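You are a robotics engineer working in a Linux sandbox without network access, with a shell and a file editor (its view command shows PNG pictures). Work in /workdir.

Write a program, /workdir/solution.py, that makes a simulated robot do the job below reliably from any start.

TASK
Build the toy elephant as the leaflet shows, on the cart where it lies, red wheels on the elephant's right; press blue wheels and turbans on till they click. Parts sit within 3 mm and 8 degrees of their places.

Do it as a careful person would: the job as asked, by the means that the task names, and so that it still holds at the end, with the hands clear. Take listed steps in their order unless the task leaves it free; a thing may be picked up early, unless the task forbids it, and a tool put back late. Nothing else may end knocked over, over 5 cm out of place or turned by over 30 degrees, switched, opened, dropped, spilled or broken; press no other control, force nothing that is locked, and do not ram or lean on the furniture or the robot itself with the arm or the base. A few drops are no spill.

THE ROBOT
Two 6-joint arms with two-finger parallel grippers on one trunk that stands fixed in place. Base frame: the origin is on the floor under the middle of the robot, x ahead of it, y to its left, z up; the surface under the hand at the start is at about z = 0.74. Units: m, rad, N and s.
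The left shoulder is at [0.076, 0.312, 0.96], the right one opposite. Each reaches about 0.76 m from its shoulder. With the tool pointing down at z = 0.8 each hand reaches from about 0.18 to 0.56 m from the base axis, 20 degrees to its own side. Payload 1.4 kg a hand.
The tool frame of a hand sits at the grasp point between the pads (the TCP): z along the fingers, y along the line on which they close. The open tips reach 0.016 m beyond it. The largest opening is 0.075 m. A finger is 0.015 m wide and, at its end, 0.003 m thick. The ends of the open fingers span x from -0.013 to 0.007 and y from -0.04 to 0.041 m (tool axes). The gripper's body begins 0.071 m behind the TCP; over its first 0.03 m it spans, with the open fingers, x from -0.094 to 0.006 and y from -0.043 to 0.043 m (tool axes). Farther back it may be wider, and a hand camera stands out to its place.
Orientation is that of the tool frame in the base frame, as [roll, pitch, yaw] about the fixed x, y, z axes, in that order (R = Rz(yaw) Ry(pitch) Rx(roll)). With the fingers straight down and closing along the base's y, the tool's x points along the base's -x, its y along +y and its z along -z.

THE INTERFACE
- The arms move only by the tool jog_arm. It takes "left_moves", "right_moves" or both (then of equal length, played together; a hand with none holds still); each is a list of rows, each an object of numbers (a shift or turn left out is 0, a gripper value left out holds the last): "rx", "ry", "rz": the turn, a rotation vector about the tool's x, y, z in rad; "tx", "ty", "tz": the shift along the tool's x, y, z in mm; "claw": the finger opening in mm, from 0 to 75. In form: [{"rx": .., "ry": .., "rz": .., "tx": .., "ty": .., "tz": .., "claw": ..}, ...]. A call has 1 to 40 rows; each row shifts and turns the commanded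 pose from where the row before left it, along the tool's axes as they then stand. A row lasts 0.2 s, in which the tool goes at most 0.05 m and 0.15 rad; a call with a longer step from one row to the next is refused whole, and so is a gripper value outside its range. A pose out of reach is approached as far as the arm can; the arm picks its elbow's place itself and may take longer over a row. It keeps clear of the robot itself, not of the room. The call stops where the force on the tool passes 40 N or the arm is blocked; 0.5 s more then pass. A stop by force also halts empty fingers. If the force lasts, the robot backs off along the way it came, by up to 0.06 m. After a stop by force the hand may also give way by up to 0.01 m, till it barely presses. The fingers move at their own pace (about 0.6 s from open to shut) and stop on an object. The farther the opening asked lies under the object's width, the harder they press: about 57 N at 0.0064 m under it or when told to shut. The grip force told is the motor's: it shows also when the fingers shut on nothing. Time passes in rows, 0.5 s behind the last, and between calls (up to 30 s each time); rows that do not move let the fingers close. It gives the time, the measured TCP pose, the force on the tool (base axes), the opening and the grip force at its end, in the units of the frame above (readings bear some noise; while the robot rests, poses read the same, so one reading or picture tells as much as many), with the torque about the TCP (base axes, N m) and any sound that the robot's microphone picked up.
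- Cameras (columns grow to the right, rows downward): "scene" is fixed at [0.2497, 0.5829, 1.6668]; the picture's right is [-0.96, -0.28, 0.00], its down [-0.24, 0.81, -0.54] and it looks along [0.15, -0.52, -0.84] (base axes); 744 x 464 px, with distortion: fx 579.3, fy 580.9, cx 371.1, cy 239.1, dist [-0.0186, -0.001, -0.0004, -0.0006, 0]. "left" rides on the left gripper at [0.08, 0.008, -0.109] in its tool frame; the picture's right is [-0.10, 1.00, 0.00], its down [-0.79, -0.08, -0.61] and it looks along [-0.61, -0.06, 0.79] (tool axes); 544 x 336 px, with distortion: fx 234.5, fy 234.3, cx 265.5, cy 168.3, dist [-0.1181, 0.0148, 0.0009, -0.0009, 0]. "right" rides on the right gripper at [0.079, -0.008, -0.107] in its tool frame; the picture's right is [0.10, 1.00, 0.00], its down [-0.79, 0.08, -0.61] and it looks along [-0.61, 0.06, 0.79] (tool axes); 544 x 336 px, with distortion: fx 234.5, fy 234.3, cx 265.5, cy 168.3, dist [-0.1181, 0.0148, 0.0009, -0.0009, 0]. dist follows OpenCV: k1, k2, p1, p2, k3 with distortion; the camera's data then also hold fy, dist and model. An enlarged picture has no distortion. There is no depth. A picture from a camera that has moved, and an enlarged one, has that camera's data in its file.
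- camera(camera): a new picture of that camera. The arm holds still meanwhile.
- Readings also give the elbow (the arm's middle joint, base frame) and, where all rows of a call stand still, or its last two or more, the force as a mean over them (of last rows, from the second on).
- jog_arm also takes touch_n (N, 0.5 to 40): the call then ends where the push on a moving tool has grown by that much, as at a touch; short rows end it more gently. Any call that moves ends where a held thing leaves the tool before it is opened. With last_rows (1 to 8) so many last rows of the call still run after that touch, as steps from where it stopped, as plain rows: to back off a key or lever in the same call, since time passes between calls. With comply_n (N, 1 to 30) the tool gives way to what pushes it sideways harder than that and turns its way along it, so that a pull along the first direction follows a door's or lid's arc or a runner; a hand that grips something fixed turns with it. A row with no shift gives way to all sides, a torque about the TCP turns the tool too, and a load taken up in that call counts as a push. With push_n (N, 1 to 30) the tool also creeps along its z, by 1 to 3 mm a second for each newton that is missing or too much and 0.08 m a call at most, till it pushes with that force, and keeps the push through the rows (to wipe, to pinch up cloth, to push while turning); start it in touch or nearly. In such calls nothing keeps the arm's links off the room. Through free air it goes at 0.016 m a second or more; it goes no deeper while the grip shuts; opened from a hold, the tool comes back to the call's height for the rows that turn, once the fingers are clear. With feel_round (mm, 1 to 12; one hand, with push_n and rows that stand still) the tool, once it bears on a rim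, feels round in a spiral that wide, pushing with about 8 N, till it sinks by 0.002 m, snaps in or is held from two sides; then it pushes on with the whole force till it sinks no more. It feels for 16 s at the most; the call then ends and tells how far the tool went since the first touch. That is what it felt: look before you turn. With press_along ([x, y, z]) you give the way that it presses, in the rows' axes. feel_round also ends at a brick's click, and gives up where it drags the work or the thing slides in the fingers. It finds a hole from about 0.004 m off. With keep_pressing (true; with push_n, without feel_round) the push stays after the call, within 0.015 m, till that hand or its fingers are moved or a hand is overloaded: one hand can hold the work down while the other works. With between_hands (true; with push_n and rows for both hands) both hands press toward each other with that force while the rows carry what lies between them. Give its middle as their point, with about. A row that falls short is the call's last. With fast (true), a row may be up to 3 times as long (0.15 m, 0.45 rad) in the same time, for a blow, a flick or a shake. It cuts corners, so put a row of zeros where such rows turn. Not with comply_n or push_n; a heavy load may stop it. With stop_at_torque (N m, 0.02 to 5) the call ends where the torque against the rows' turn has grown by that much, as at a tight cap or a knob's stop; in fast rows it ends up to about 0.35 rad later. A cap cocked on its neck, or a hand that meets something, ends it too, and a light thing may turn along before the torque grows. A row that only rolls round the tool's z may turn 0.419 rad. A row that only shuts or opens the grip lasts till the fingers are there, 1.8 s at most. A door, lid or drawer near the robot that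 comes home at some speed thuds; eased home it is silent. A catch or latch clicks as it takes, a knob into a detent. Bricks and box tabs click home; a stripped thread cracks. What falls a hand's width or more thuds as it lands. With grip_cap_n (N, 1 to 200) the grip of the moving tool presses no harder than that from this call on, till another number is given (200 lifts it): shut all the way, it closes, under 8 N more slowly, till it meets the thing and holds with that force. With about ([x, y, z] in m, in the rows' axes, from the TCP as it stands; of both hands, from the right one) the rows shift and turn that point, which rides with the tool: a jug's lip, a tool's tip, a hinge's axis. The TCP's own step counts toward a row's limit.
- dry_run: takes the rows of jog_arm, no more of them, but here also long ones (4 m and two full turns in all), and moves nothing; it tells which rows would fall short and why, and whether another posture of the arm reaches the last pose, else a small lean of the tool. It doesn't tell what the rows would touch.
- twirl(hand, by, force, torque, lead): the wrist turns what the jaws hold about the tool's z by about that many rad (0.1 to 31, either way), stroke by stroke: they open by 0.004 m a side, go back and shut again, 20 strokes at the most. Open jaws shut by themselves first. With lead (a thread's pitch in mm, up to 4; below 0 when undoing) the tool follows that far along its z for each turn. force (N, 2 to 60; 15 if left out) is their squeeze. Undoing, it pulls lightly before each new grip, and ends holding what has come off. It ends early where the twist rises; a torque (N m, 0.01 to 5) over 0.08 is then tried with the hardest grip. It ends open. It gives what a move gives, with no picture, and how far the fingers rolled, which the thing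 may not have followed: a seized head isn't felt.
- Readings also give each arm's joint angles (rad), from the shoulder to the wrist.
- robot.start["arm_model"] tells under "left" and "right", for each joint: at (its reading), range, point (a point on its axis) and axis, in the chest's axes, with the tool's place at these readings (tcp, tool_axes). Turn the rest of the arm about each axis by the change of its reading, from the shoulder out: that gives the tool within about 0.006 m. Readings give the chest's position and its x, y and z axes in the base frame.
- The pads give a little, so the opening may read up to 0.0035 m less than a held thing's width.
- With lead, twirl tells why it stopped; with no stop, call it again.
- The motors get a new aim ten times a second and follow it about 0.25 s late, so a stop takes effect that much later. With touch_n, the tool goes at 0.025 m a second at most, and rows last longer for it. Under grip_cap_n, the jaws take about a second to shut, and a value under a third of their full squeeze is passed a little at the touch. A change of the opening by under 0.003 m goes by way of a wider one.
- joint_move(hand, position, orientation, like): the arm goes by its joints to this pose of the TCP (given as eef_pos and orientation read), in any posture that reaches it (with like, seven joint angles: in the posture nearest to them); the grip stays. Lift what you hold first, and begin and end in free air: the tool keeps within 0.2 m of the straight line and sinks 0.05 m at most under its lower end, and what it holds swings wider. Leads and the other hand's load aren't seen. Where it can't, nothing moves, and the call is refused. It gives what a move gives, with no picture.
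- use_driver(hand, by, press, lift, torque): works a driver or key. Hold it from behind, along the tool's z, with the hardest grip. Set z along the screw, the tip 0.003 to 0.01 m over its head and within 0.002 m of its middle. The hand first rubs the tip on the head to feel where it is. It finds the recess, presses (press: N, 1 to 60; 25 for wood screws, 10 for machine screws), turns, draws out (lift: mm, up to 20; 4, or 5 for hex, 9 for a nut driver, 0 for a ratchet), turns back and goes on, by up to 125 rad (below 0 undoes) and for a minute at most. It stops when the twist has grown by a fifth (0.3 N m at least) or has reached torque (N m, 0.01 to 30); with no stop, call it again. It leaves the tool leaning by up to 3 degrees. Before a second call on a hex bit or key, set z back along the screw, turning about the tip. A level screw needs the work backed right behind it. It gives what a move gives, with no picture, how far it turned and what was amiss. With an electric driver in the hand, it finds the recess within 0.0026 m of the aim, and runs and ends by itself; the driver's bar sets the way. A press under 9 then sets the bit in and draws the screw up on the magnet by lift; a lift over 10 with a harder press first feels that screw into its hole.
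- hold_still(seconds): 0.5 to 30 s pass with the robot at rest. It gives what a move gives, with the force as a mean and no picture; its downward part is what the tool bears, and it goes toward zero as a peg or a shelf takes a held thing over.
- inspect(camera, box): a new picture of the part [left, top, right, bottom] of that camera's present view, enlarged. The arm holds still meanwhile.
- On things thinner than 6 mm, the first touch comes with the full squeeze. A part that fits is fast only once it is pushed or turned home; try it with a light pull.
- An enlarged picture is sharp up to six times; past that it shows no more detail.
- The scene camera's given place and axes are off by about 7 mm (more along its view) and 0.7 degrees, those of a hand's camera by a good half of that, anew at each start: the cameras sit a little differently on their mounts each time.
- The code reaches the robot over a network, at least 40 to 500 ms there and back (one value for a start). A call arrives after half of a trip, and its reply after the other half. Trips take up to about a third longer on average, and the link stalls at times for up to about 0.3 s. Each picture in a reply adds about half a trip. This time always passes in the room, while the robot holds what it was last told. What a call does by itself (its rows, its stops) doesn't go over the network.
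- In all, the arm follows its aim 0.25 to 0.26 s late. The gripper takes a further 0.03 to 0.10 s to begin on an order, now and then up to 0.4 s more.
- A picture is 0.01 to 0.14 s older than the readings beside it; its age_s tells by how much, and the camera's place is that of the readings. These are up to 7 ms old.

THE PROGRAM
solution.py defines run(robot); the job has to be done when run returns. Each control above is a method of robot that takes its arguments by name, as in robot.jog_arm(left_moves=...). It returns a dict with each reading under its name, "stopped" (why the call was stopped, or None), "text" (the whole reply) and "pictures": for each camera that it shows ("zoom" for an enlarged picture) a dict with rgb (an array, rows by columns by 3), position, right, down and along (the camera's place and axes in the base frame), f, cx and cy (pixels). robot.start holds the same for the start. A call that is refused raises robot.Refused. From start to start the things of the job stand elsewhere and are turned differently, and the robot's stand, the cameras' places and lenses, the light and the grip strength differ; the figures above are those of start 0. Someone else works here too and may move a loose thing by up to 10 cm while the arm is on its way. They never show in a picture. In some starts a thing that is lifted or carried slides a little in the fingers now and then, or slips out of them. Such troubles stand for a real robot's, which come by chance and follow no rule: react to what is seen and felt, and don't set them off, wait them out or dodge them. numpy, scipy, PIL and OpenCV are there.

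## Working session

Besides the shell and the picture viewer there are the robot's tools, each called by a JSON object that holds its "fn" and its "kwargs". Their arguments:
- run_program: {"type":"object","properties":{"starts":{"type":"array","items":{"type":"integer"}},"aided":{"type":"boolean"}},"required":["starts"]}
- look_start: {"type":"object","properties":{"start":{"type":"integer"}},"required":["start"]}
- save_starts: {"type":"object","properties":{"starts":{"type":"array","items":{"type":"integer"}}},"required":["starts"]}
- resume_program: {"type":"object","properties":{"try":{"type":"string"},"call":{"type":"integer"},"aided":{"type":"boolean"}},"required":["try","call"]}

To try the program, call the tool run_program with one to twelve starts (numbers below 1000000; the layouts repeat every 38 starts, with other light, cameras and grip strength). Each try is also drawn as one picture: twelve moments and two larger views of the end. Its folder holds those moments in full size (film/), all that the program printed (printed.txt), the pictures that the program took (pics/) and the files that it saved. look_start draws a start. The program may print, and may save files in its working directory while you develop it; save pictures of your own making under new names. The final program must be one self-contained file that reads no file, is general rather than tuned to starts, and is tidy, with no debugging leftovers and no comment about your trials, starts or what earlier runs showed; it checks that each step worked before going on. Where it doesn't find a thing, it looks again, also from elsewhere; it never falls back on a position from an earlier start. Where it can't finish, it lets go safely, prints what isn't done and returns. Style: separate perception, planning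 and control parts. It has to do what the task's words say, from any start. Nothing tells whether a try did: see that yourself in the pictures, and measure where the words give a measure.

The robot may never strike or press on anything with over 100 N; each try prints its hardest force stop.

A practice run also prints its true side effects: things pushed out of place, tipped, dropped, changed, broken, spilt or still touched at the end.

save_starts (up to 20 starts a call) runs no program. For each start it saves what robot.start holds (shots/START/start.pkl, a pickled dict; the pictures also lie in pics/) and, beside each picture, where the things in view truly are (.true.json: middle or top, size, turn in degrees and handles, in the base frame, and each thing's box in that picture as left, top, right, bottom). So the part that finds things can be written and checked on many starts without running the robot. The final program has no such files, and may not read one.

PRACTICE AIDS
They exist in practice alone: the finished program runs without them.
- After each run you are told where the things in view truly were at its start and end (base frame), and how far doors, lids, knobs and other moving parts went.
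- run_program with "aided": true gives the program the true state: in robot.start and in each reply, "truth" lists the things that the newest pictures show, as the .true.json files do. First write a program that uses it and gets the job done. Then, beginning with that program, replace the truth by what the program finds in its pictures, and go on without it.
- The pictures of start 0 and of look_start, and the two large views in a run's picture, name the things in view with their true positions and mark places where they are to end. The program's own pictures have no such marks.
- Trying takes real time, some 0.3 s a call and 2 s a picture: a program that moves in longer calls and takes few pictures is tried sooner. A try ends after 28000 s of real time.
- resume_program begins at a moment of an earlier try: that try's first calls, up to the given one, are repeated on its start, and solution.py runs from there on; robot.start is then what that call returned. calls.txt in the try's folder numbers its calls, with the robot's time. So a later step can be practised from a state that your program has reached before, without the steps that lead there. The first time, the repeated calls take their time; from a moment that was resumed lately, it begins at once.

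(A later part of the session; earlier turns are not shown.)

```bash
cd /workdir && cat src/a_geometry.py src/b_solids.py
```

```text
import numpy as np
import cv2
from scipy.spatial.transform import Rotation

# ======================================================================
# Geometry and kinematics (lengths in mm, angles in rad)
# ======================================================================

X, Y, Z = np.eye(3)
DEG = np.pi / 180
TABLE = 740.0
HANDS = ("left", "right")
SIDE = {"left": 1.0, "right": -1.0}


def unit(v):
    v = np.asarray(v, float)
    return v / np.maximum(np.linalg.norm(v, axis=-1, keepdims=True), 1e-12)


def norm(v):
    return float(np.linalg.norm(v))


def wrap(angle):
    return (angle + np.pi) % (2 * np.pi) - np.pi


def rot(vector):
    return cv2.Rodrigues(np.asarray(vector, float))[0]


def rotvec(R):
    return Rotation.from_matrix(R).as_rotvec()


def pose(p=(0, 0, 0), R=None):
    T = np.eye(4)
    T[:3, 3] = p
    if R is not None:
        T[:3, :3] = R
    return T


def turn(vector, about=(0, 0, 0)):
    R = rot(vector)
    return pose(about - R @ np.asarray(about, float), R)


def inv(T):
    return pose(-T[:3, :3].T @ T[:3, 3], T[:3, :3].T)


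def apply(T, points):
    return np.asarray(points, float) @ T[:3, :3].T + T[:3, 3]


def shifted(T, shift):
    return pose(T[:3, 3] + shift, T[:3, :3])


def nudged(T, step):
    """T moved by step[:3] and turned by step[3:] about its own origin, in the parent's axes."""
    return pose(T[:3, 3] + step[:3], rot(step[3:]) @ T[:3, :3])


def gap(A, B):
    """The step that nudges B onto A."""
    return np.r_[A[:3, 3] - B[:3, 3], rotvec(A[:3, :3] @ B[:3, :3].T)]


def tool_axes(along, camera_side):
    """Tool orientation with the fingers pointing `along` and the camera toward `camera_side`."""
    z = unit(along)
    x = unit(camera_side - z * (z @ camera_side))
    return np.column_stack([x, np.cross(z, x), z])


def rz(a):
    c, s = np.cos(a), np.sin(a)
    return np.array([[c, -s, 0], [s, c, 0], [0, 0, 1.0]])


def ry(a):
    c, s = np.cos(a), np.sin(a)
    return np.array([[c, 0, s], [0, 1.0, 0], [-s, 0, c]])


def rx(a):
    c, s = np.cos(a), np.sin(a)
    return np.array([[1.0, 0, 0], [0, c, -s], [0, s, c]])


class Kinematics:
    """Closed-form kinematics of one arm; six joint angles, as read without the idle third one."""

    LOW = np.array([-2.583, -1.535, 0.035, -1.535, 0.035, -2.059])
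    HIGH = np.array([3.019, 2.059, 3.054, 1.535, 3.106, 2.059])
    UPPER, FORE, FORE_BEND = 264.0, np.hypot(245, 60), np.arctan2(60, 245)
    WRIST, REACH, OFFSET = 74.0, 166.3, 44.0
    FLANGE = np.array([[0, 0, 1.0], [0, 1, 0], [-1, 0, 0]])

    def __init__(self, hand):
        self.side = SIDE[hand]
        self.base = np.array([60.0, 300 * self.side, 960])

    def chain(self, q):
        """Tool pose, a point on each joint's axis, and the axes."""
        s = self.side
        R1 = rz(-s * q[0])
        shoulder = self.base + 20 * R1[:, 0]
        elbow = shoulder + self.UPPER * (R1 @ ry(q[1]))[:, 2]
        pitch = q[1] + q[2] - np.pi / 2
        fore = elbow + self.FORE * (R1 @ ry(pitch - self.FORE_BEND))[:, 0]
        R4 = R1 @ ry(pitch + q[3])
        wrist = fore + self.WRIST * R4[:, 0]
        R = R4 @ rz(s * (q[4] - np.pi / 2)) @ rx(-s * q[5]) @ self.FLANGE
        T = pose(wrist + self.REACH * R[:, 2] + self.OFFSET * R[:, 0], R)
        points = np.array([self.base, shoulder, elbow, fore, wrist, wrist])
        axes = np.array([-s * Z, R1[:, 1], R1[:, 1], R1[:, 1], s * R4[:, 2], -s * R[:, 2]])
        return T, points, axes

    def forward(self, q):
        return self.chain(q)[0]

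    def jacobian(self, q):
        T, points, axes = self.chain(q)
        return np.vstack([np.cross(axes, T[:3, 3] - points).T, axes.T])

    def inverse(self, T):
        """Joint angles for a tool pose, and how far they stay inside their ranges (below 0: out of reach)."""
        s, R = self.side, T[:3, :3]
        w = T[:3, 3] - self.REACH * R[:, 2] - self.OFFSET * R[:, 0] - self.base
        yaw = np.arctan2(w[1], w[0])
        M = rz(-yaw) @ R @ self.FLANGE.T
        pitch = np.arctan2(-M[2, 0], M[0, 0])
        swing = np.arcsin(np.clip(M[1, 0], -1, 1))
        roll = np.arctan2(-M[1, 2], M[1, 1])
        r = np.hypot(w[0], w[1]) - 20 - self.WRIST * np.cos(pitch)
        h = w[2] + self.WRIST * np.sin(pitch)
        c = (r * r + h * h - self.UPPER ** 2 - self.FORE ** 2) / (2 * self.UPPER * self.FORE)
        bend = np.arccos(np.clip(c, -1, 1))
        q1 = np.arctan2(r, h) - np.arctan2(self.FORE * np.sin(bend), self.UPPER + self.FORE * np.cos(bend))
        q2 = bend + self.FORE_BEND
        q = np.array([-s * yaw, q1, q2, wrap(pitch - q1 - q2 + np.pi / 2), np.pi / 2 + s * swing, -s * roll])
        return q, min((q - self.LOW).min(), (self.HIGH - q).min(), 2 * (0.99 - c))


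# ======================================================================
# Solids: ray casting, edges and surface points
# ======================================================================

from scipy.spatial import ConvexHull

PAINTS = {
    "table": (110, 105, 96), "pine": (250, 220, 175), "beech": (250, 220, 160), "brown": (160, 115, 70),
    "red": (215, 35, 30), "blue": (35, 80, 175), "yellow": (240, 195, 35), "orange": (240, 110, 35),
    "pink": (240, 135, 170), "green": (30, 115, 55), "grey": (170, 180, 190), "white": (240, 232, 215),
    "black": (48, 48, 50),
}
PAINT = {name: i for i, name in enumerate(PAINTS)}
COLOURS = np.array(list(PAINTS.values()), float)
CREASE = np.cos(32 * DEG)


def spread(A, B, step):
    """Evenly spaced points on the segments from A to B, with their directions."""
    length = np.linalg.norm(B - A, axis=1)
    ends = np.cumsum(length)
    if not len(ends) or ends[-1] < 1e-6:
        return np.zeros((0, 3)), np.zeros((0, 3))
    count = int(ends[-1] / step) + 1
    at = (np.arange(count) + 0.487) * ends[-1] / count
    i = np.searchsorted(ends, at)
    way = (B - A)[i] / length[i, None]
    return B[i] - way * (ends[i] - at)[:, None], way


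class Solid:
    """A body with its own axes T in a part's frame. hit() and edges() work in its own axes."""

    def bound(self, points, T):
        self.T = np.eye(4) if T is None else T
        self.corners = apply(self.T, points)
        self.centre = (self.corners.min(0) + self.corners.max(0)) / 2
        self.radius = np.linalg.norm(self.corners - self.centre, axis=1).max() + 0.3


class Prism(Solid):
    """Outlines in the xy plane (the first is the rim, the others holes), drawn out from z0 to z1."""

    def __init__(self, loops, z0, z1, paint, T=None):
        loops = [np.asarray(loop, float) for loop in loops]
        self.A = np.vstack(loops)
        self.E = np.vstack([np.roll(loop, -1, 0) - loop for loop in loops])
        self.before = np.vstack([loop - np.roll(loop, 1, 0) for loop in loops])
        self.sharp = (unit(self.E) * unit(self.before)).sum(1) < CREASE
        self.walls = unit(np.c_[self.E[:, 1], -self.E[:, 0], np.zeros(len(self.E))])
        self.z0, self.z1, self.paint = min(z0, z1), max(z0, z1), PAINT[paint]
        self.low, self.high = (np.c_[self.A, np.full(len(self.A), z)] for z in (self.z0, self.z1))
        self.bound(np.vstack([self.low, self.high]), T)

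    def hit(self, eye, rays):
        E, w = self.E, self.A - eye[:2]
        scale = 1 / (rays[:, :2] @ np.array([E[:, 1], -E[:, 0]]) + 1e-15)
        t = (w[:, 0] * E[:, 1] - w[:, 1] * E[:, 0]) * scale
        s = (rays[:, :2] @ np.array([-w[:, 1], w[:, 0]])) * scale
        crosses = (s >= 0) & (s < 1)
        caps = (np.array([self.z0, self.z1]) - eye[2]) / (rays[:, 2:] + 1e-15)
        first, last = np.maximum(caps.min(1), 0)[:, None], caps.max(1)[:, None]
        crosses &= t > first
        on_cap = (crosses.sum(1) % 2 == 1) & (first[:, 0] > 0)
        t = np.where(crosses & (t < last), t, np.inf)
        wall = t.argmin(1)
        depth = np.where(on_cap, first[:, 0], t[np.arange(len(t)), wall])
        return depth, np.where(on_cap[:, None], Z, self.walls[wall]), np.full(len(t), self.paint)

    def edges(self, eye, step):
        w = self.A - eye[:2]
        facing = [w[:, 0] * e[:, 1] > w[:, 1] * e[:, 0] for e in (self.E, self.before)]
        upright = self.sharp | (facing[0] != facing[1])
        E = np.c_[self.E, np.zeros(len(w))]
        return spread(np.vstack([self.low, self.high, self.low[upright]]),
                      np.vstack([self.low + E, self.high + E, self.high[upright]]), step)


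class Lathe(Solid):
    """A profile of (radius, z[, paint from here on]) turned about z."""

    def __init__(self, profile, T=None):
        self.r, self.z = (np.array([p[i] for p in profile], float) for i in (0, 1))
        paints = []
        for i, p in enumerate(profile[:-1]):
            paints.append(PAINT[p[2]] if len(p) > 2 else paints[-1])
            if abs(self.z[i + 1] - self.z[i]) < 0.045:
                self.z[i + 1] = self.z[i] + 0.008
        self.paints = np.array(paints)
        dr, dz = np.diff(self.r), np.diff(self.z)
        self.slope = dr / dz
        self.normals = unit(np.c_[dz, -dr])
        bent = (self.normals[1:] * self.normals[:-1]).sum(1) < CREASE
        self.sharp = np.r_[True, bent | (np.diff(self.paints) != 0), True]
        ring = circle(0, 0, 1, 16)
        self.bound(np.vstack([np.c_[r * ring, np.full(16, z)] for r, z in zip(self.r, self.z)]), T)

    def hit(self, eye, rays):
        near = -(rays @ eye)
        start = eye + rays * near[:, None]
        radius = self.r[:-1] + self.slope * (start[:, 2:] - self.z[:-1])
        rate = self.slope * rays[:, 2:]
        a = 1 - rays[:, 2:] ** 2 - rate ** 2 + 1e-15
        b = (start[:, :2] * rays[:, :2]).sum(1)[:, None] - rate * radius
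        root = b * b - a * ((start[:, :2] ** 2).sum(1)[:, None] - radius ** 2)
        real, root = root > 0, np.sqrt(np.abs(root))
        best = np.full(a.shape, np.inf)
        for t in ((-b - root) / a, (-b + root) / a):
            z = start[:, 2:] + t * rays[:, 2:]
            best = np.where(real & ((z - self.z[:-1]) * (z - self.z[1:]) <= 0) & (t < best), t, best)
        band = best.argmin(1)
        t = best[np.arange(len(best)), band]
        out = unit(start[:, :2] + np.minimum(t, 1e4)[:, None] * rays[:, :2])
        return t + near, np.c_[out * self.normals[band, :1], self.normals[band, 1]], self.paints[band]

    def edges(self, eye, step):
        counts = (2 * np.pi * self.r / step).astype(int)
        i = np.repeat(np.arange(len(counts)), counts)
        angle = 2 * np.pi * (np.arange(len(i)) + 0.3) / counts[i]
        c, s = np.cos(angle), np.sin(angle)
        toward = np.c_[c * eye[0] + s * eye[1] - self.r[i], eye[2] - self.z[i]]
        facing = [(toward * self.normals[np.clip(j, 0, len(self.normals) - 1)]).sum(1) > 0 for j in (i - 1, i)]
        keep = self.sharp[i] | (facing[0] != facing[1])
        rings = np.c_[self.r[i] * c, self.r[i] * s, self.z[i]][keep], np.c_[-s, c, 0 * c][keep]
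        grazing = (self.r[:-1] + self.slope * (eye[2] - self.z[:-1])) / (np.hypot(*eye[:2]) + 1e-9)
        j = np.flatnonzero(np.abs(grazing) < 1)
        angle = np.arctan2(eye[1], eye[0]) + np.r_[np.arccos(grazing[j]), -np.arccos(grazing[j])]
        A, B = (np.c_[self.r[k] * np.cos(angle), self.r[k] * np.sin(angle), self.z[k]]
                for k in (np.r_[j, j], np.r_[j, j] + 1))
        sides = spread(A, B, step)
        return np.vstack([rings[0], sides[0]]), np.vstack([rings[1], sides[1]])


class Hull(Solid):
    """The convex hull of some points."""

    def __init__(self, points, paint="black", T=None):
        points = np.asarray(points, float)
        hull = ConvexHull(points)
        faces = hull.equations
        self.planes = faces[np.unique(faces.round(4), axis=0, return_index=True)[1]]
        seams = [(f, g, *np.delete(hull.simplices[f], k)) for f, row in enumerate(hull.neighbors)
                 for k, g in enumerate(row) if f < g and faces[f, :3] @ faces[g, :3] < 0.99999]
        f, g, a, b = np.array(seams).T
        self.beside, self.A, self.B = (faces[f], faces[g]), points[a], points[b]
        self.paint = PAINT[paint]
        self.bound(points[hull.vertices], T)

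    def hit(self, eye, rays):
        rate = rays @ self.planes[:, :3].T + 1e-15
        t = -(self.planes @ np.r_[eye, 1]) / rate
        entry = np.where(rate < 0, t, 0)
        depth = entry.max(1)
        inside = (depth > 0) & (depth < np.where(rate > 0, t, np.inf).min(1))
        return np.where(inside, depth, np.inf), self.planes[entry.argmax(1), :3], np.full(len(t), self.paint)

    def edges(self, eye, step):
        rim = (self.beside[0] @ np.r_[eye, 1] > 0) != (self.beside[1] @ np.r_[eye, 1] > 0)
        return spread(self.A[rim], self.B[rim], step)

    def distance(self, points):
        """A lower bound of each point's distance; below 0 inside."""
        return (points @ self.planes[:, :3].T + self.planes[:, 3]).max(1)


def circle(x, y, r, sides=24):
    a = 2 * np.pi * (np.arange(sides) + 0.5) / sides
    return np.c_[x + r * np.cos(a), y + r * np.sin(a)]


def oblong(x, y, length, width):
    return np.array([[-1, -1], [1, -1], [1, 1], [-1, 1]]) * [length / 2, width / 2] + [x, y]


def block(x, y, length, width, z0, z1, paint, holes=()):
    return Prism([oblong(x, y, length, width), *holes], z0, z1, paint)


def cutout(loops, y0, y1, paint):
    """Outlines in the xz plane, drawn out along y."""
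    return Prism(loops, -y0, -y1, paint, pose(R=rx(np.pi / 2)))


def box_corners(low, high):
    return np.array([[x, y, z] for x in (low[0], high[0]) for y in (low[1], high[1]) for z in (low[2], high[2])], float)
```

```bash
cd /workdir && cat src/c_shapes.tpl && cat dev/shape.json && cat dev/build.py
```

```text
# ======================================================================
# The kit: shapes of the parts and of the holders screwed to the table
# ======================================================================

def holder_shapes():
    """The cradle and the three racks, measured from the middle of the cradle's foot."""
    cradle = [block(0, 0, $cr_l=132$, $cr_w=54$, 0, $deck0=39.6$, "brown")]
    for side in (-1, 1):
        cradle += [block(0, $ch_y=35$ * side, $ch_l=60$, $ch_w=9$, 0, $ch_h=49$, "brown"),
                   block(0, $ft_y=49$ * side, $ch_l$, 20, 0, $ft_h=5$, "brown")]
    axle_rack = [block($ar_x=-75$, $ar_y=200$, $ar_l=141$, $ar_w=114$, 0, $ar_h=14$, "brown",
                       [oblong(x, 238, $sl_l=40$, $sl_w=14.4$) for x in (-115, -35)])]
    for x in (-115, -35):
        fork = [(-$fk_x=12$, 12), ($fk_x$, 12), ($fk_x$, $fk_h=31$), ($fk_i=6$, $fk_h$), ($fk_i$, 22), (-$fk_i$, 22), (-$fk_i$, $fk_h$), (-$fk_x$, $fk_h$)]
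        axle_rack.append(cutout([np.add(fork, (x, 0))], $fk_y0=178$, $fk_y1=188$, "brown"))
    wheel_rack = [block($wr_x=-75$, $wr_y=-150$, $wr_l=140$, $wr_w=40$, 0, $wr_h=14$, "brown",
                        [oblong(x, -150, $sl_l$, $sl_w$) for x in (-115, -35)])]
    ear_rack = [block($er_x=100$, $er_y=-215$, $er_w=36$, $er_l=150$, 0, $er_h=18$, "brown",
                      [oblong(100, -187, 8.4, 80), circle(100, $er_hy=-270$, $er_hr=5$)])]
    return cradle, axle_rack, wheel_rack, ear_rack


def cart_shape():
    holes = [oblong($pk_x=33$ * end, 0, $pk_l=27.5$, $pk_w=29.4$) for end in (-1, 1)]
    holes += [circle($gh_x=113.5$ * end, 0, $gh_r=9.9$) for end in (-1, 1)]
    shape = [block(0, 0, 256, $deck_w=60$, $deck0$, $deck1=46$, "pine"), block(0, 0, 256, $deck_w$, $deck1$, $deck2=53.6$, "pine", holes)]
    for x in (-$ax_x=80$, $ax_x$):
        shape.append(cutout([oblong(x, $bb_z=30$, $bb_l=26$, 22), circle(x, $ax_z=27.5$, $ax_r=6$, 16)], -$bb_y=28$, $bb_y$, "pine"))
    return shape


def wheel_shape(paint, hub):
    face = [($wh_r1=12$, 6.5, "yellow"), ($wh_r2=15$, 6.5, paint), ($wh_r3=21.8$, 6.5), ($wh_r=23.5$, $wh_z=4.8$)]
    back = [($wh_r$, $wh_z$), ($wh_r3$, 6.5), ($wh_r2$, 6.5, "yellow"), ($wh_r1$, 6.5, paint), (hub, 6.5), (hub, -6.5)]
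    return Lathe([(hub, -6.5, paint)] + [(r, -z, *rest) for r, z, *rest in face] + back)


def axle_shape():
    return [wheel_shape("red", $sh_r=5.25$),
            Lathe([(0, -6.5, "beech"), ($sh_r$, -6.5), ($sh_r$, $sh_z=69$), ($st_r=3.6$, $sh_z2=70$), ($st_r$, $st_z=81.5$), (2.6, $st_z2=82.5$), (0, $st_z2$)])]


def figure_shape(paint, peg):
    body = [(0, 0, paint), (8, 0), ($fg_r=9$, 1), ($fg_r$, $fg_b0=14$, "yellow"), ($fg_r$, $fg_b1=17$, paint), ($fg_r$, $fg_z1=21$),
            ($fg_r2=8$, 25.5), ($fg_r3=5.5$, 28.5)]
    head = [($hd_r=7.7$ * np.cos(a), $hd_z=36.3$ + $hd_r$ * np.sin(a), "beech") for a in np.arange(-54, 91, 18) * DEG]
    if peg:
        head = head[:-2] + [($pg_r=3$, 43.3), ($pg_r$, $pg_z=46.8$), (2.3, $pg_z2=47.5$), (0, $pg_z2$)]
    return [Lathe(body + head)]


def turban_shape():
    return [Lathe([(0, 5, "orange"), (3.2, 5), (3.2, 0), ($tb_r0=9$, 0), ($tb_r=10.5$, $tb_z0=2$), ($tb_r$, $tb_z1=4$, "white"), ($tb_r$, $tb_z2=7$, "orange"),
                   ($tb_r$, $tb_z3=10$), (8, $tb_z4=13$), (4, $tb_z5=15.2$), (0, $tb_z6=16$)])]


def parasol_shape():
    return [Lathe([(0, 0, "beech"), (3, 0), ($ps_r=4$, 1), ($ps_r$, $ps_z0=70$)]),
            Lathe([(0, $ps_z0$, "yellow"), ($ps_r0=25$, $ps_z0$), ($ps_r1=28$, $ps_z1=74$, "orange"), ($ps_r2=27$, $ps_z2=77$), (17, $ps_z3=84$),
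                   ($kn_r=6.5$, $ps_z4=89$), ($kn_r$, $kn_z=101$), (4.5, $kn_z2=103$), (0, $kn_z2$)])]


def elephant_shape():
    """Its origin lies on the ground between the feet; the trunk points along +x."""
    side = [(-$ft_o=46$, 0), (-$ft_i=20$, 0), (-$ft_i$, 24), (-$el_a=17.5$, 29.5), (-12, $el_b=32$), (12, $el_b$), ($el_a$, 29.5), ($ft_i$, 24), ($ft_i$, 0),
            ($ft_o$, 0), ($ft_o$, 43), (49, $el_c=46$), (64, $el_d=48$), (70, $el_e=52$), ($el_f=72.5$, 50), ($el_g=72.5$, 30), ($el_h=75$, 24),
            (81, $el_i=19.5$), (87, $el_j=19.5$), ($el_k=93.5$, 24), ($el_l=94.5$, 28), (90.5, $el_m=31.5$), (86.5, $el_n=28.5$), ($el_o=84.5$, 31),
            ($el_p=84.5$, 38), ($el_q=93$, 77), ($el_r=92.5$, 83), ($el_s=86$, 94), (81, $el_t=99.5$), (74, $el_top=102$), ($sl_1=54.5$, $el_top$),
            ($sl_1$, $sl_z=78$), ($sl_0=46.2$, $sl_z$), ($sl_0$, $el_top$), ($el_u=39$, $el_v=100$), ($el_w=32.5$, $el_back=88$), (-37, $el_back$), (-42.5, $el_x=85$),
            ($el_y=-50.5$, 74), ($el_z=-52.3$, 67), (-$ft_o$, $el_aa=36$)]
    peg = np.vstack([np.c_[oblong($peg_x=-4$, 0, width, width), np.full(4, z)]
                     for width, z in (($peg_w=9$, 87), ($peg_w$, $peg_z=99$), ($peg_w2=6.6$, $peg_z2=100.5$))])
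    tusk = [($tk_a=62.5$, $tk_b=63$), ($tk_c=66.5$, $tk_d=55$), ($tk_e=81$, $tk_f=52$), ($tk_g=88$, $tk_h=57$), ($tk_i=78$, $tk_j=57.5$)]
    return [cutout([side], -$el_hw=14$, $el_hw$, "grey"), Hull(peg, "beech"), cutout([tusk], -14.1, 14.1, "white"),
            cutout([circle($ey_x=75$, $ey_z=82$, $ey_r=4.2$, 12)], -14.1, 14.1, "white"),
            cutout([circle($ey_x$, $ey_z$, $ey_r2=2.1$, 12)], -14.2, 14.2, "black")]


def ears_shape():
    half = [($ea_n=14.7$, $ea_z=24$), ($ea_n$, $ea_a=6$), ($ea_b=21$, 0), ($ea_c=31$, 0), ($ea_d=39$, 7), ($ea_e=43$, 17), ($ea_f=45$, 30), ($ea_g=44.5$, 40),
            ($ea_h=41$, 47.5), (36, $ea_i=51.5$), (29, $ea_j=53$), (21, $ea_k=51$), (10, $ea_l=45.5$), (4, $ea_m=44$)]
    return [cutout([half + [(-x, z) for x, z in half[::-1]]], -$ea_t=3.5$, $ea_t$, "pink")]


def saddle_shape():
    half = [($sd_i=14.7$, $sd_z=34$), ($sd_i$, 0), ($sd_o=19.6$, 0), ($sd_o$, $sd_z$)]
    walls = [Prism([np.multiply(half, (side, 1))], -$sd_l=27$, $sd_l$, "red", pose(R=np.column_stack([Y, Z, X])))
             for side in (-1, 1)]
    return [block(0, 0, 2 * $sd_l$, 2 * $sd_o$, $sd_z$, $sd_h=40$, "red", [oblong(0, 0, $sd_q=10.4$, $sd_q$)])] + walls


def seat_shape():
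    holes = [circle(-$se_x=22.5$, 0, $se_r=9.9$), circle($se_x$, 0, $se_r$), circle(0, 0, $se_r2=4.7$, 16)]
    return [block(0, 0, $se_l=70$, $se_w=34$, 0, 8, "yellow", [oblong(0, 0, 10.4, 10.4)]),
            block(0, 0, $se_l$, $se_w$, 8, $se_z=10$, "yellow"), block(0, 0, $se_l$, $se_w$, $se_z$, $se_h=22$, "yellow", holes)]


SHAPES = {"cart": cart_shape(), "axle": axle_shape(), "wheel": [wheel_shape("blue", $wh_hub=4$)],
          "elephant": elephant_shape(), "ears": ears_shape(), "saddle": saddle_shape(), "seat": seat_shape(),
          "rider": figure_shape("blue", True), "turban": turban_shape(), "parasol": parasol_shape(),
          "guard": figure_shape("green", False)}


def finger_shape(side):
    """One finger in the tool's axes, its pad on the plane y = 0."""
    end = [($f_x0=5$, 0, 16), ($f_x1=4.5$, $f_y0=2.5$, 16), ($f_x2=-3$, 0, 16), ($f_x2$, $f_y0$, 16)]
    tip = [($f_xa=6.8$, 0, 14), ($f_xb=6.5$, $f_ya=3.3$, 14)]
    neck = [($f_x3=7$, $f_yb=0$, -10), ($f_x4=5$, $f_y1=7.5$, -10), ($f_x5=-29$, $f_yc=0$, -10), ($f_x6=-27$, $f_y2=7$, -10)]
    root = [($f_x7=7$, $f_y5=2$, -50), ($f_x8=4$, $f_y3=23$, -50), ($f_x9=-78$, $f_y6=2$, -50), ($f_x10=-76$, $f_y7=18$, -50)]
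    slide = box_corners((-94, 2, -67), (5, 23, -50))
    return [Hull(np.multiply(points, (1, side, 1))) for points in (end + tip + neck, neck + root, slide)]


FINGERS = {side: finger_shape(side) for side in (-1, 1)}
{"cr_l": 134.024, "cr_w": 59.496, "deck0": 38.906, "ch_y": 34.175, "ch_l": 59.635, "ch_w": 11.42, "ch_h": 48.397, "ft_y": 49.796, "ft_h": 5.267, "ar_x": -75.0, "ar_y": 200.101, "ar_l": 139.79, "ar_w": 111.803, "ar_h": 11.449, "sl_l": 42.302, "sl_w": 15.08, "fk_x": 11.898, "fk_h": 29.654, "fk_i": 4.756, "fk_y0": 178.143, "fk_y1": 187.973, "wr_x": -75.11, "wr_y": -150.035, "wr_l": 139.838, "wr_w": 39.79, "wr_h": 11.442, "er_x": 100.031, "er_y": -215.195, "er_w": 35.82, "er_l": 149.818, "er_h": 15.342, "er_hy": -270.413, "er_hr": 5.056, "pk_x": 33.219, "pk_l": 27.782, "pk_w": 29.67, "gh_x": 113.091, "gh_r": 10.216, "deck_w": 59.826, "deck1": 47.341, "deck2": 53.114, "ax_x": 80.114, "bb_z": 30.072, "bb_l": 25.606, "ax_z": 32.35, "ax_r": 11.026, "bb_y": 29.86, "wh_r1": 11.864, "wh_r2": 16.014, "wh_r3": 22.11, "wh_r": 23.729, "wh_z": 4.928, "sh_r": 5.178, "sh_z": 68.592, "st_r": 3.48, "sh_z2": 70.767, "st_z": 80.925, "st_z2": 82.535, "fg_r": 8.792, "fg_b0": 14.565, "fg_b1": 17.783, "fg_z1": 20.739, "fg_r2": 7.424, "fg_r3": 3.978, "hd_r": 7.874, "hd_z": 35.647, "pg_r": 3.157, "pg_z": 46.472, "pg_z2": 47.332, "tb_r0": 9.429, "tb_r": 10.511, "tb_z0": 10.235, "tb_z1": 8.095, "tb_z2": 5.559, "tb_z3": 10.23, "tb_z4": 13.426, "tb_z5": 15.585, "tb_z6": 16.0, "ps_r": 3.98, "ps_z0": 69.995, "ps_r0": 28.021, "ps_r1": 27.813, "ps_z1": 74.14, "ps_r2": 22.384, "ps_z2": 79.533, "ps_z3": 83.652, "kn_r": 6.992, "ps_z4": 87.948, "kn_z": 100.043, "kn_z2": 102.622, "ft_o": 45.689, "ft_i": 20.374, "el_a": 17.022, "el_b": 31.323, "el_c": 45.863, "el_d": 47.89, "el_e": 52.641, "el_f":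 72.639, "el_g": 72.174, "el_h": 74.538, "el_i": 18.542, "el_j": 17.974, "el_k": 94.401, "el_l": 95.498, "el_m": 30.166, "el_n": 25.248, "el_o": 84.458, "el_p": 83.948, "el_q": 93.253, "el_r": 91.038, "el_s": 84.315, "el_t": 98.98, "el_top": 101.53, "sl_1": 54.116, "sl_z": 77.291, "sl_0": 46.076, "el_u": 38.366, "el_v": 99.654, "el_w": 32.347, "el_back": 87.432, "el_x": 85.538, "el_y": -49.877, "el_z": -53.664, "el_aa": 29.587, "peg_x": -3.976, "peg_w": 9.055, "peg_z": 100.392, "peg_w2": 6.823, "peg_z2": 101.842, "tk_a": 62.323, "tk_b": 62.066, "tk_c": 66.264, "tk_d": 54.595, "tk_e": 80.011, "tk_f": 51.701, "tk_g": 89.33, "tk_h": 57.216, "tk_i": 77.936, "tk_j": 57.391, "el_hw": 13.881, "ey_x": 74.093, "ey_z": 81.822, "ey_r": 4.323, "ey_r2": 2.046, "ea_n": 14.975, "ea_z": 26.341, "ea_a": 8.91, "ea_b": 18.53, "ea_c": 28.029, "ea_d": 33.268, "ea_e": 42.268, "ea_f": 44.996, "ea_g": 45.962, "ea_h": 42.842, "ea_i": 51.481, "ea_j": 53.986, "ea_k": 51.835, "ea_l": 49.153, "ea_m": 49.421, "ea_t": 3.403, "sd_i": 14.673, "sd_z": 34.383, "sd_o": 19.503, "sd_l": 26.921, "sd_h": 39.234, "sd_q": 9.827, "se_x": 22.54, "se_r": 9.414, "se_r2": 4.304, "se_l": 69.631, "se_w": 33.663, "se_z": 9.7, "se_h": 21.381, "wh_hub": 4.726, "f_x0": 4.924, "f_x1": 5.525, "f_y0": 2.215, "f_x2": -6.548, "f_xa": 6.372, "f_xb": 6.454, "f_ya": 2.263, "f_x3": 5.67, "f_yb": 0.858, "f_x4": 6.238, "f_y1": 6.445, "f_x5": -28.598, "f_yc": 0.519, "f_x6": -29.152, "f_y2": 6.617, "f_x7": 6.194, "f_y5": 3.509, "f_x8": 7.095, "f_y3": 21.798, "f_x9": -70.084, "f_y6": 4.573, "f_x10": -69.287, "f_y7": 23.041}import re,json,os,glob,sys
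W='/workdir/'
def defaults():
    t=open(W+'src/c_shapes.tpl').read()
    d={k:float(v) for k,v in re.findall(r'\$(\w+)=([-\d.]+)\$',t)}
    if os.path.exists(W+'dev/shape.json'):d.update({k:v for k,v in json.load(open(W+'dev/shape.json')).items() if k in d})
    return d
def shapes(d=None,nd=1):
    d=d or defaults()
    return re.sub(r'\$(\w+)(=[-\d.]+)?\$',lambda m:('%g'%round(d[m[1]],nd)),open(W+'src/c_shapes.tpl').read())
def source(upto='z'):
    s=''
    for f in sorted(glob.glob(W+'src/[a-z]_*')):
        if os.path.basename(f)[0]>upto:break
        s+=shapes() if f.endswith('tpl') else open(f).read()
    return s
```

```bash
cd /workdir && cat src/d_vision.py src/e_belief.py
```

```text
# ======================================================================
# Perception: pictures, and the edges of known shapes in them
# ======================================================================

def tone(rgb):
    """Colours as hue (three numbers) and brightness, scaled so that 1 is a usual misjudgement."""
    rgb = np.asarray(rgb, np.float32) + np.float32(6)
    size = np.sqrt(np.einsum("...i,...i", rgb, rgb))[..., None]
    return np.concatenate([rgb * (8 / size), 2 * np.log(size + 10)], -1)


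def dot(a, b):
    return np.einsum("...i,...i", a, b)


def likeness(inner, outer, inner_due, outer_due):
    """From 0 to 1: how well the tones on two sides of a line fit those that are due there."""
    step, due, miss = outer - inner, outer_due - inner_due, inner - inner_due
    both, size = np.maximum(dot(step, due), 0), dot(due, due)
    aligned = both * both / (size * (dot(step, step) + 0.02))
    return aligned * np.minimum(1.6 * both / size, 1) / (1 + (dot(miss, miss) / 4) ** 2)


def lookup(image, pixels):
    """The image's values at an array (a, b, 2) of pixel positions."""
    return cv2.remap(image, np.ascontiguousarray(pixels, np.float32), None, cv2.INTER_LINEAR,
                     borderMode=cv2.BORDER_REPLICATE)


class Picture:
    """One picture with its lens; `mount` is the frame of the camera that took it."""

    def __init__(self, data, mount):
        self.mount = mount
        self.rgb = np.asarray(data["rgb"], np.float32)
        self.size = np.array(self.rgb.shape[1::-1])
        self.focal = np.array([data["f"], data.get("fy", data["f"])])
        self.middle = np.array([data["cx"], data["cy"]]) - 0.5
        self.lens = data.get("dist")
        self.gain = None
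        self.tones = {}

    def project(self, points):
        """Pixels of points given in the camera's axes."""
        depth = np.maximum(points[..., 2], 1e-3)
        x, y = points[..., 0] / depth, points[..., 1] / depth
        if self.lens is not None:
            k1, k2, p1, p2 = self.lens[:4]
            x, y = np.clip(x, -5, 5), np.clip(y, -5, 5)
            r = x * x + y * y
            k = 1 + r * (k1 + r * k2)
            x, y = x * k + 2 * p1 * x * y + p2 * (r + 2 * x * x), y * k + 2 * p2 * x * y + p1 * (r + 2 * y * y)
        return np.stack([x, y], -1) * self.focal + self.middle

    def rays(self, pixels):
        """Unit directions, in the camera's axes, through these pixels."""
        rays = np.c_[(pixels - self.middle) / self.focal, np.ones(len(pixels))]
        for _ in range(0 if self.lens is None else 12):
            rays[:, :2] += (pixels - self.project(rays)) / self.focal
        return unit(rays)

    def contains(self, pixels, border=3):
        return ((pixels > border) & (pixels < self.size - 1 - border)).all(-1)

    def toned(self, blur):
        level = int(np.clip(round(2 * np.log2(max(blur, 0.1))), -1, 7))
        if level not in self.tones:
            self.tones[level] = tone(cv2.GaussianBlur(self.rgb, (0, 0), 2 ** (level / 2)))
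        return self.tones[level]


class Stage:
    """Shapes at given poses, as a camera at the pose `eye` would see them."""

    def __init__(self, picture, eye, placed):
        self.picture, self.eye, self.placed = picture, eye, placed
        self.solids = [(owner, solid, T @ solid.T) for owner, (shape, T) in enumerate(placed) for solid in shape]
        centres = np.array([apply(T, solid.centre) for shape, T in placed for solid in shape]) - eye[:3, 3]
        sine = np.array([solid.radius for _, solid, _ in self.solids]) / np.linalg.norm(centres, axis=1)
        self.toward, self.cone = unit(centres), np.where(sine < 1, np.sqrt(np.abs(1 - sine ** 2)), -1)

    def cast(self, rays):
        """For each ray: the index of the shape that it meets (-1: none), and the colour there."""
        origin, count = self.eye[:3, 3], len(rays)
        depth, owners = np.full(count, np.inf), np.full(count, -1)
        paints, upward = np.full(count, PAINT["table"]), np.ones(count)
        near = self.toward @ rays.T > self.cone[:, None]
        for k in np.flatnonzero(near.any(1)):
            owner, solid, T = self.solids[k]
            i = np.flatnonzero(near[k])
            local = rays[i] @ T[:3, :3]
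            t, normal, paint = solid.hit((origin - T[:3, 3]) @ T[:3, :3], local)
            first = t < depth[i]
            i, normal = i[first], normal[first]
            depth[i], owners[i], paints[i] = t[first], owner, paint[first]
            upward[i] = -(normal @ T[2, :3]) * np.sign(dot(normal, local[first]))
        return owners, COLOURS[paints] * np.interp(upward, (-1, 0, 0.7, 1), (0.35, 0.6, 0.92, 1))[:, None]

    def expose(self):
        """Estimates the picture's brightness and colour cast."""
        picture = self.picture
        grid = np.stack(np.meshgrid(*(np.linspace(0.04, 0.96, n) for n in (22, 14))), -1) * picture.size
        owners, due = self.cast(picture.rays(grid.reshape(-1, 2)) @ self.eye[:3, :3].T)
        seen = lookup(picture.rgb, grid).reshape(-1, 3)
        ratio = np.log((seen + 3) / (due + 3))
        plain = (due.min(1) > 55) & (seen.max(1) < 250) & (np.ptp(ratio, axis=1) < 0.4)
        if plain.sum() < 12:
            picture.gain = np.ones(3)
            return
        level = ratio[plain].mean(1)
        alike = np.abs(level[:, None] - level) < 0.25
        picture.gain = np.exp(np.median(ratio[plain][alike[(alike.sum(1) * np.exp(-level ** 2)).argmax()]], 0))

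    def outlines(self, wanted, most=160):
        """The visible edges of the shapes with these indices: {index: Outline}."""
        picture, origin, to_camera = self.picture, self.eye[:3, 3], inv(self.eye)
        if picture.gain is None:
            self.expose()
        points, ways, owners = [], [], []
        for k, (owner, solid, T) in enumerate(self.solids):
            if owner in wanted:
                centre = apply(to_camera @ self.placed[owner][1], solid.centre)
                pixel = max(norm(centre), 80) / picture.focal[0]
                if self.cone[k] > 0.8 and not picture.contains(picture.project(centre), -2.5 * solid.radius / pixel):
                    continue
                p, w = solid.edges((origin - T[:3, 3]) @ T[:3, :3], max(3 * pixel, min(solid.radius / 14, 9 * pixel)))
                points.append(apply(T, p))
                ways.append(w @ T[:3, :3].T)
                owners.append(np.full(len(p), owner))
        if not points:
            return {}
        points, ways, owners = np.vstack(points), np.vstack(ways), np.concatenate(owners)
        across = np.cross(unit(points - origin), ways)
        keep = picture.contains(picture.project(apply(to_camera, points)), 4) & (dot(across, across) > 0.06)
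        points, across, owners = points[keep], unit(across[keep]), owners[keep]

        def beside(offset):
            met, colour = self.cast(unit(np.vstack([points - offset * across, points + offset * across]) - origin))
            return met.reshape(2, -1), tone(np.minimum(colour * picture.gain, 255)).reshape(2, -1, 4)

        met, close = beside(0.02)
        contrast = np.linalg.norm(close[0] - close[1], axis=1)
        swap = met[0] != owners
        across[swap] *= -1
        close[:, swap] = close[::-1, swap]
        keep = (contrast > 0.45) & (met == owners).any(0)
        points, across, owners, close, contrast = points[keep], across[keep], owners[keep], close[:, keep], contrast[keep]
        _, far = beside(1.7 * np.linalg.norm(points - origin, axis=1)[:, None] / picture.focal[0])
        clean = np.linalg.norm(far - close, axis=2).max(0) < 0.5 * contrast
        found = {}
        for owner in wanted:
            i = np.flatnonzero(clean & (owners == owner))
            if len(i) >= 6:
                i = i[np.linspace(0, len(i) - 1, min(len(i), most)).astype(int)]
                found[owner] = Outline(picture, self.eye, self.placed[owner][1], points[i], across[i], far[:, i])
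        return found


class Outline:
    """Points on the edges of one shape, as predicted for one picture, and the picture's edges near them."""

    MODEL_ERROR = np.r_[[0.12] * 3, [0.0015] * 3] ** 2

    def __init__(self, picture, eye, T, points, across, due):
        self.picture, self.eye, self.T, self.points, self.due = picture, eye, T, points, due
        seen = apply(inv(eye), points)
        self.pixels = picture.project(seen)
        rates = np.stack([picture.project(seen + 0.01 * axis) - self.pixels for axis in eye[:3, :3]], -1) / 0.01
        along = unit(np.einsum("nij,nj->ni", rates, np.cross(across, points - eye[:3, 3])))
        normal = along[:, ::-1] * [1, -1]
        self.normal = normal * np.sign(np.einsum("ni,nij,nj->n", normal, rates, across))[:, None]
        slope = np.einsum("ni,nij->nj", self.normal, rates)
        self.jacobian = np.hstack([slope, np.cross(points - T[:3, 3], slope)])
        self.scale = float(np.median(np.linalg.norm(slope, axis=1)))
        self.noise = np.hypot(0.35, 0.14 * self.scale)
        self.support = 0.0

    def doubt(self, covariance):
        """How many pixels the edges may be off, given the covariance of the shape's pose."""
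        return float(np.sqrt(max(np.percentile(dot(self.jacobian @ covariance, self.jacobian), 90), 0)))

    def rate(self, steps, pivot, reach, most=90):
        """How well the picture fits after each of these nudges about `pivot`, to within `reach` pixels."""
        i = np.linspace(0, len(self.points) - 1, min(len(self.points), most)).astype(int)
        R = Rotation.from_rotvec(steps[:, 3:]).as_matrix().transpose(0, 2, 1) @ self.eye[:3, :3]
        seen = (self.points[i] - pivot) @ R + ((steps[:, :3] + pivot - self.eye[:3, 3]) @ self.eye[:3, :3])[:, None]
        pixels, side = self.picture.project(seen), self.normal[i] * reach
        tones = self.picture.toned(0.4 * reach)
        return likeness(lookup(tones, pixels - side), lookup(tones, pixels + side), *self.due[:, i]).mean(1)

    def search(self, reach):
        """Finds the likeliest edges within `reach` pixels across each predicted one."""
        offsets = np.arange(-int(reach) - 3, int(reach) + 4)
        lines = self.pixels[:, None] + offsets[:, None] * self.normal[:, None]
        along = self.normal[:, None, ::-1] * [1, -1]
        profile = sum(lookup(self.picture.rgb, lines + k * along) for k in (-1, 0, 1)) / 3
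        tones = tone(profile)
        score = likeness(tones[:, :-4], tones[:, 4:], *self.due[:, :, None])
        slope = profile[:, 2:] - profile[:, :-2]
        way = unit(profile[:, 4:] - profile[:, :-4])
        before, here, after = dot(slope[:, :-2], way), dot(slope[:, 1:-1], way), dot(slope[:, 2:], way)
        score = score * ((here > before) & (here >= after))
        score *= np.sqrt(np.clip(here / (np.max(here * (score > 0.5 * score.max(1)[:, None]), 1)[:, None] + 1e-6), 0, 1))
        place = offsets[2:-2] + np.clip(0.5 * (after - before) / np.maximum(2 * here - before - after, 1e-6), -0.5, 0.5)
        best = np.argsort(-score, axis=1)[:, :3]
        self.scores, self.offsets = np.take_along_axis(score, best, 1), np.take_along_axis(place, best, 1)

    def evidence(self, step, width):
        """Information matrix and gradient for the shape's pose, after it has been nudged by `step`."""
        miss = self.offsets - (self.jacobian @ step)[:, None]
        width = max(width, 1.8 * self.noise)
        fit = self.scores ** 2 * np.exp(-0.5 * (miss / width) ** 2)
        weight = fit / (fit.sum(1)[:, None] + 0.06)
        self.weights = weight.sum(1)
        self.misses = (weight * miss).sum(1) / (self.weights + 1e-9)
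        self.support = float(self.weights.mean())
        glare = np.tanh(self.due[0, :, 3] - self.due[1, :, 3])
        J = np.c_[self.jacobian, glare]
        weighted = J.T * self.weights / (1.1 * width) ** 2
        H, b = weighted @ J, weighted @ self.misses
        share = H[:6, 6] / (H[6, 6] + 1 / 0.3 ** 2)
        H, b = H[:6, :6] - np.outer(share, H[6, :6]), b[:6] - share * b[6]
        soften = np.linalg.inv(np.eye(6) + H * self.MODEL_ERROR)
        return soften @ H, soften @ b


def best_nudge(outlines, pivot, covariance, tries=400):
    """A coarse search for the common nudge about `pivot` that lays these outlines on their pictures."""
    random = np.random.default_rng(0)
    weights = np.sqrt([len(o.points) for o in outlines])
    middle, most = np.zeros(6), max(20, 200 // len(outlines))
    for _ in range(6):
        steps = np.vstack([middle, random.multivariate_normal(middle, 1.5 * covariance, tries, check_valid="ignore")])
        score = 0
        for o, weight in zip(outlines, weights / weights.sum()):
            lever = carry(o.T[:3, 3] - pivot)
            reach = np.clip(0.5 * o.doubt(lever @ covariance @ lever.T), 1.5, max(2.5, 4 * o.scale))
            score = score + weight * o.rate(steps, pivot, reach, most)
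        elite = steps[np.argsort(-score)[:tries // 20]]
        middle = elite[:4].mean(0)
        covariance = 0.7 * (elite - middle).T @ (elite - middle) / len(elite) + 0.1 * covariance
    return elite[0], float(score.max())


def carry(lever):
    """Turns a nudge about one point into the same nudge about a point `lever` away."""
    M = np.eye(6)
    M[:3, 3:] = [[0, lever[2], -lever[1]], [-lever[2], 0, lever[0]], [lever[1], -lever[0], 0]]
    return M


# ======================================================================
# Perception: one Gaussian belief over cameras, arms and parts
# ======================================================================

def variances(shift, angle):
    """A pose covariance from spreads in mm and degrees (one number each, or one for each axis)."""
    return np.diag(np.r_[np.ones(3) * shift, np.ones(3) * angle * DEG] ** 2)


def both_turned(R):
    return np.kron(np.eye(2), R)


class Frame:
    """Something whose pose in its parent is being estimated."""

    def __init__(self, belief, T, covariance, parent=None, shape=None):
        self.belief, self.shape = belief, shape
        self.slots = belief.enrol(self, 6)
        self.put(T, covariance, parent)

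    def put(self, T, covariance, parent=None):
        self.T, self.parent = T, parent
        self.belief.reset(self.slots, covariance)

    def loosen(self, covariance):
        self.belief.P[self.slots, self.slots] += covariance

    def locate(self, x):
        """The pose in the base frame for the correction x, and its derivative."""
        T = nudged(self.T, x[self.slots])
        if self.parent is None:
            J = np.zeros((6, len(x)))
            J[:, self.slots] = np.eye(6)
            return T, J
        above, J = self.parent.locate(x)
        T = above @ T
        J = carry(T[:3, 3] - above[:3, 3]) @ J
        J[:, self.slots] = both_turned(above[:3, :3])
        return T, J

    def accept(self, x):
        self.T = nudged(self.T, x[self.slots])

    @property
    def pose(self):
        return self.T if self.parent is None else self.parent.pose @ self.T


class Belief:
    """An iterated Kalman filter whose measurements are the edges of known shapes in pictures."""

    def __init__(self):
        self.P, self.members = np.zeros((0, 0)), []

    def enrol(self, member, size):
        self.members.append(member)
        self.P = np.pad(self.P, (0, size))
        return slice(len(self.P) - size, len(self.P))

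    def reset(self, slots, covariance):
        self.P[slots], self.P[:, slots] = 0, 0
        self.P[slots, slots] = covariance

    def between(self, frame, other, x=None):
        """Both poses, and how `frame` moves as seen from `other` (in base axes) with the correction."""
        x = np.zeros(len(self.P)) if x is None else x
        (T, J), (eye, eye_J) = frame.locate(x), other.locate(x)
        return T, eye, J - carry(T[:3, 3] - eye[:3, 3]) @ eye_J

    def doubt(self, frame, other):
        J = self.between(frame, other)[2]
        return J @ self.P @ J.T

    def solve(self, x, factors):
        """The best correction and its covariance, given (derivative, information, gradient) triples at x."""
        H = sum(J.T @ info @ J for J, info, _ in factors)
        b = sum(J.T @ pull for J, _, pull in factors) + H @ x
        used = np.flatnonzero(H.any(0))
        gain = self.P[:, used] @ np.linalg.inv(np.eye(len(used)) + H[np.ix_(used, used)] @ self.P[np.ix_(used, used)])
        P = self.P - gain @ H[used] @ self.P
        return gain @ b[used], (P + P.T) / 2

    def predict(self, pictures, present, wanted, x):
        """(frame, outline, derivative) for each of the wanted frames that each picture should show."""
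        placed = [(frame.shape, frame.locate(x)[0]) for frame in present]
        indices = [present.index(frame) for frame in wanted]
        views = []
        for picture in pictures:
            for i, outline in Stage(picture, picture.mount.locate(x)[0], placed).outlines(indices).items():
                views.append((present[i], outline, self.between(present[i], picture.mount, x)[2]))
        return views

    def roughly(self, pictures, present, group, x, P):
        """A factor from a coarse search for a group of frames that move as one, or None if not called for."""
        views = self.predict(pictures[:1], present, group, x)
        if not views:
            return None
        _, main, J = max(views, key=lambda view: len(view[1].points))
        if main.doubt(J @ P @ J.T) < 2.5:
            return None
        pivot = main.T[:3, 3]
        step, _ = best_nudge([o for _, o, _ in views], pivot, J @ P @ J.T)
        slopes = np.vstack([o.jacobian @ carry(o.T[:3, 3] - pivot) / (1.5 + 0.5 * o.scale) for _, o, _ in views])
        info = 6 * slopes.T @ slopes / len(slopes)
        return J, info, info @ (step + J @ x)

    def fit(self, pictures, present, wanted, groups=()):
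        """Fits the pictures without changing the belief; see adopt()."""
        x, P, hints, views = np.zeros(len(self.P)), self.P, [], []
        for group in groups:
            hint = self.roughly(pictures, present, group, x, P)
            if hint is not None:
                hints.append(hint)
                x, P = self.solve(0 * x, hints)
        for _ in range(4):
            views = self.predict(pictures, present, wanted, x)
            if not views:
                break
            start, widths = x, [min(o.doubt(J @ P @ J.T), 10) + o.noise for _, o, J in views]
            for (_, o, _), width in zip(views, widths):
                o.search(3 * width + 2)
            for shrink in (1.5, 1, 0.7, 0.45, 0.3, 0.2, 0.1, 0.1):
                x, P = self.solve(x, [(J, *o.evidence(J @ (x - start), shrink * width))
                                      for (_, o, J), width in zip(views, widths)])
            moved = np.outer(x - start, x - start)
            if max(o.doubt(J @ moved @ J.T) / (1 + 0.5 * o.scale) for _, o, J in views) < 1.5:
                break
            P = P + 0.1 * moved
        return Fit(x, P, views)

    def adopt(self, fit):
        self.P = fit.P
        for member in self.members:
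            member.accept(fit.x)


class Fit:
    def __init__(self, x, P, views):
        self.x, self.P, self.views = x, P, views

    def count(self, *frames):
        return sum(len(o.points) for frame, o, _ in self.views if frame in frames)

    def support(self, *frames):
        """The share of these frames' predicted edges that the pictures bear out."""
        return sum(o.weights.sum() for frame, o, _ in self.views if frame in frames) / max(self.count(*frames), 1)
```

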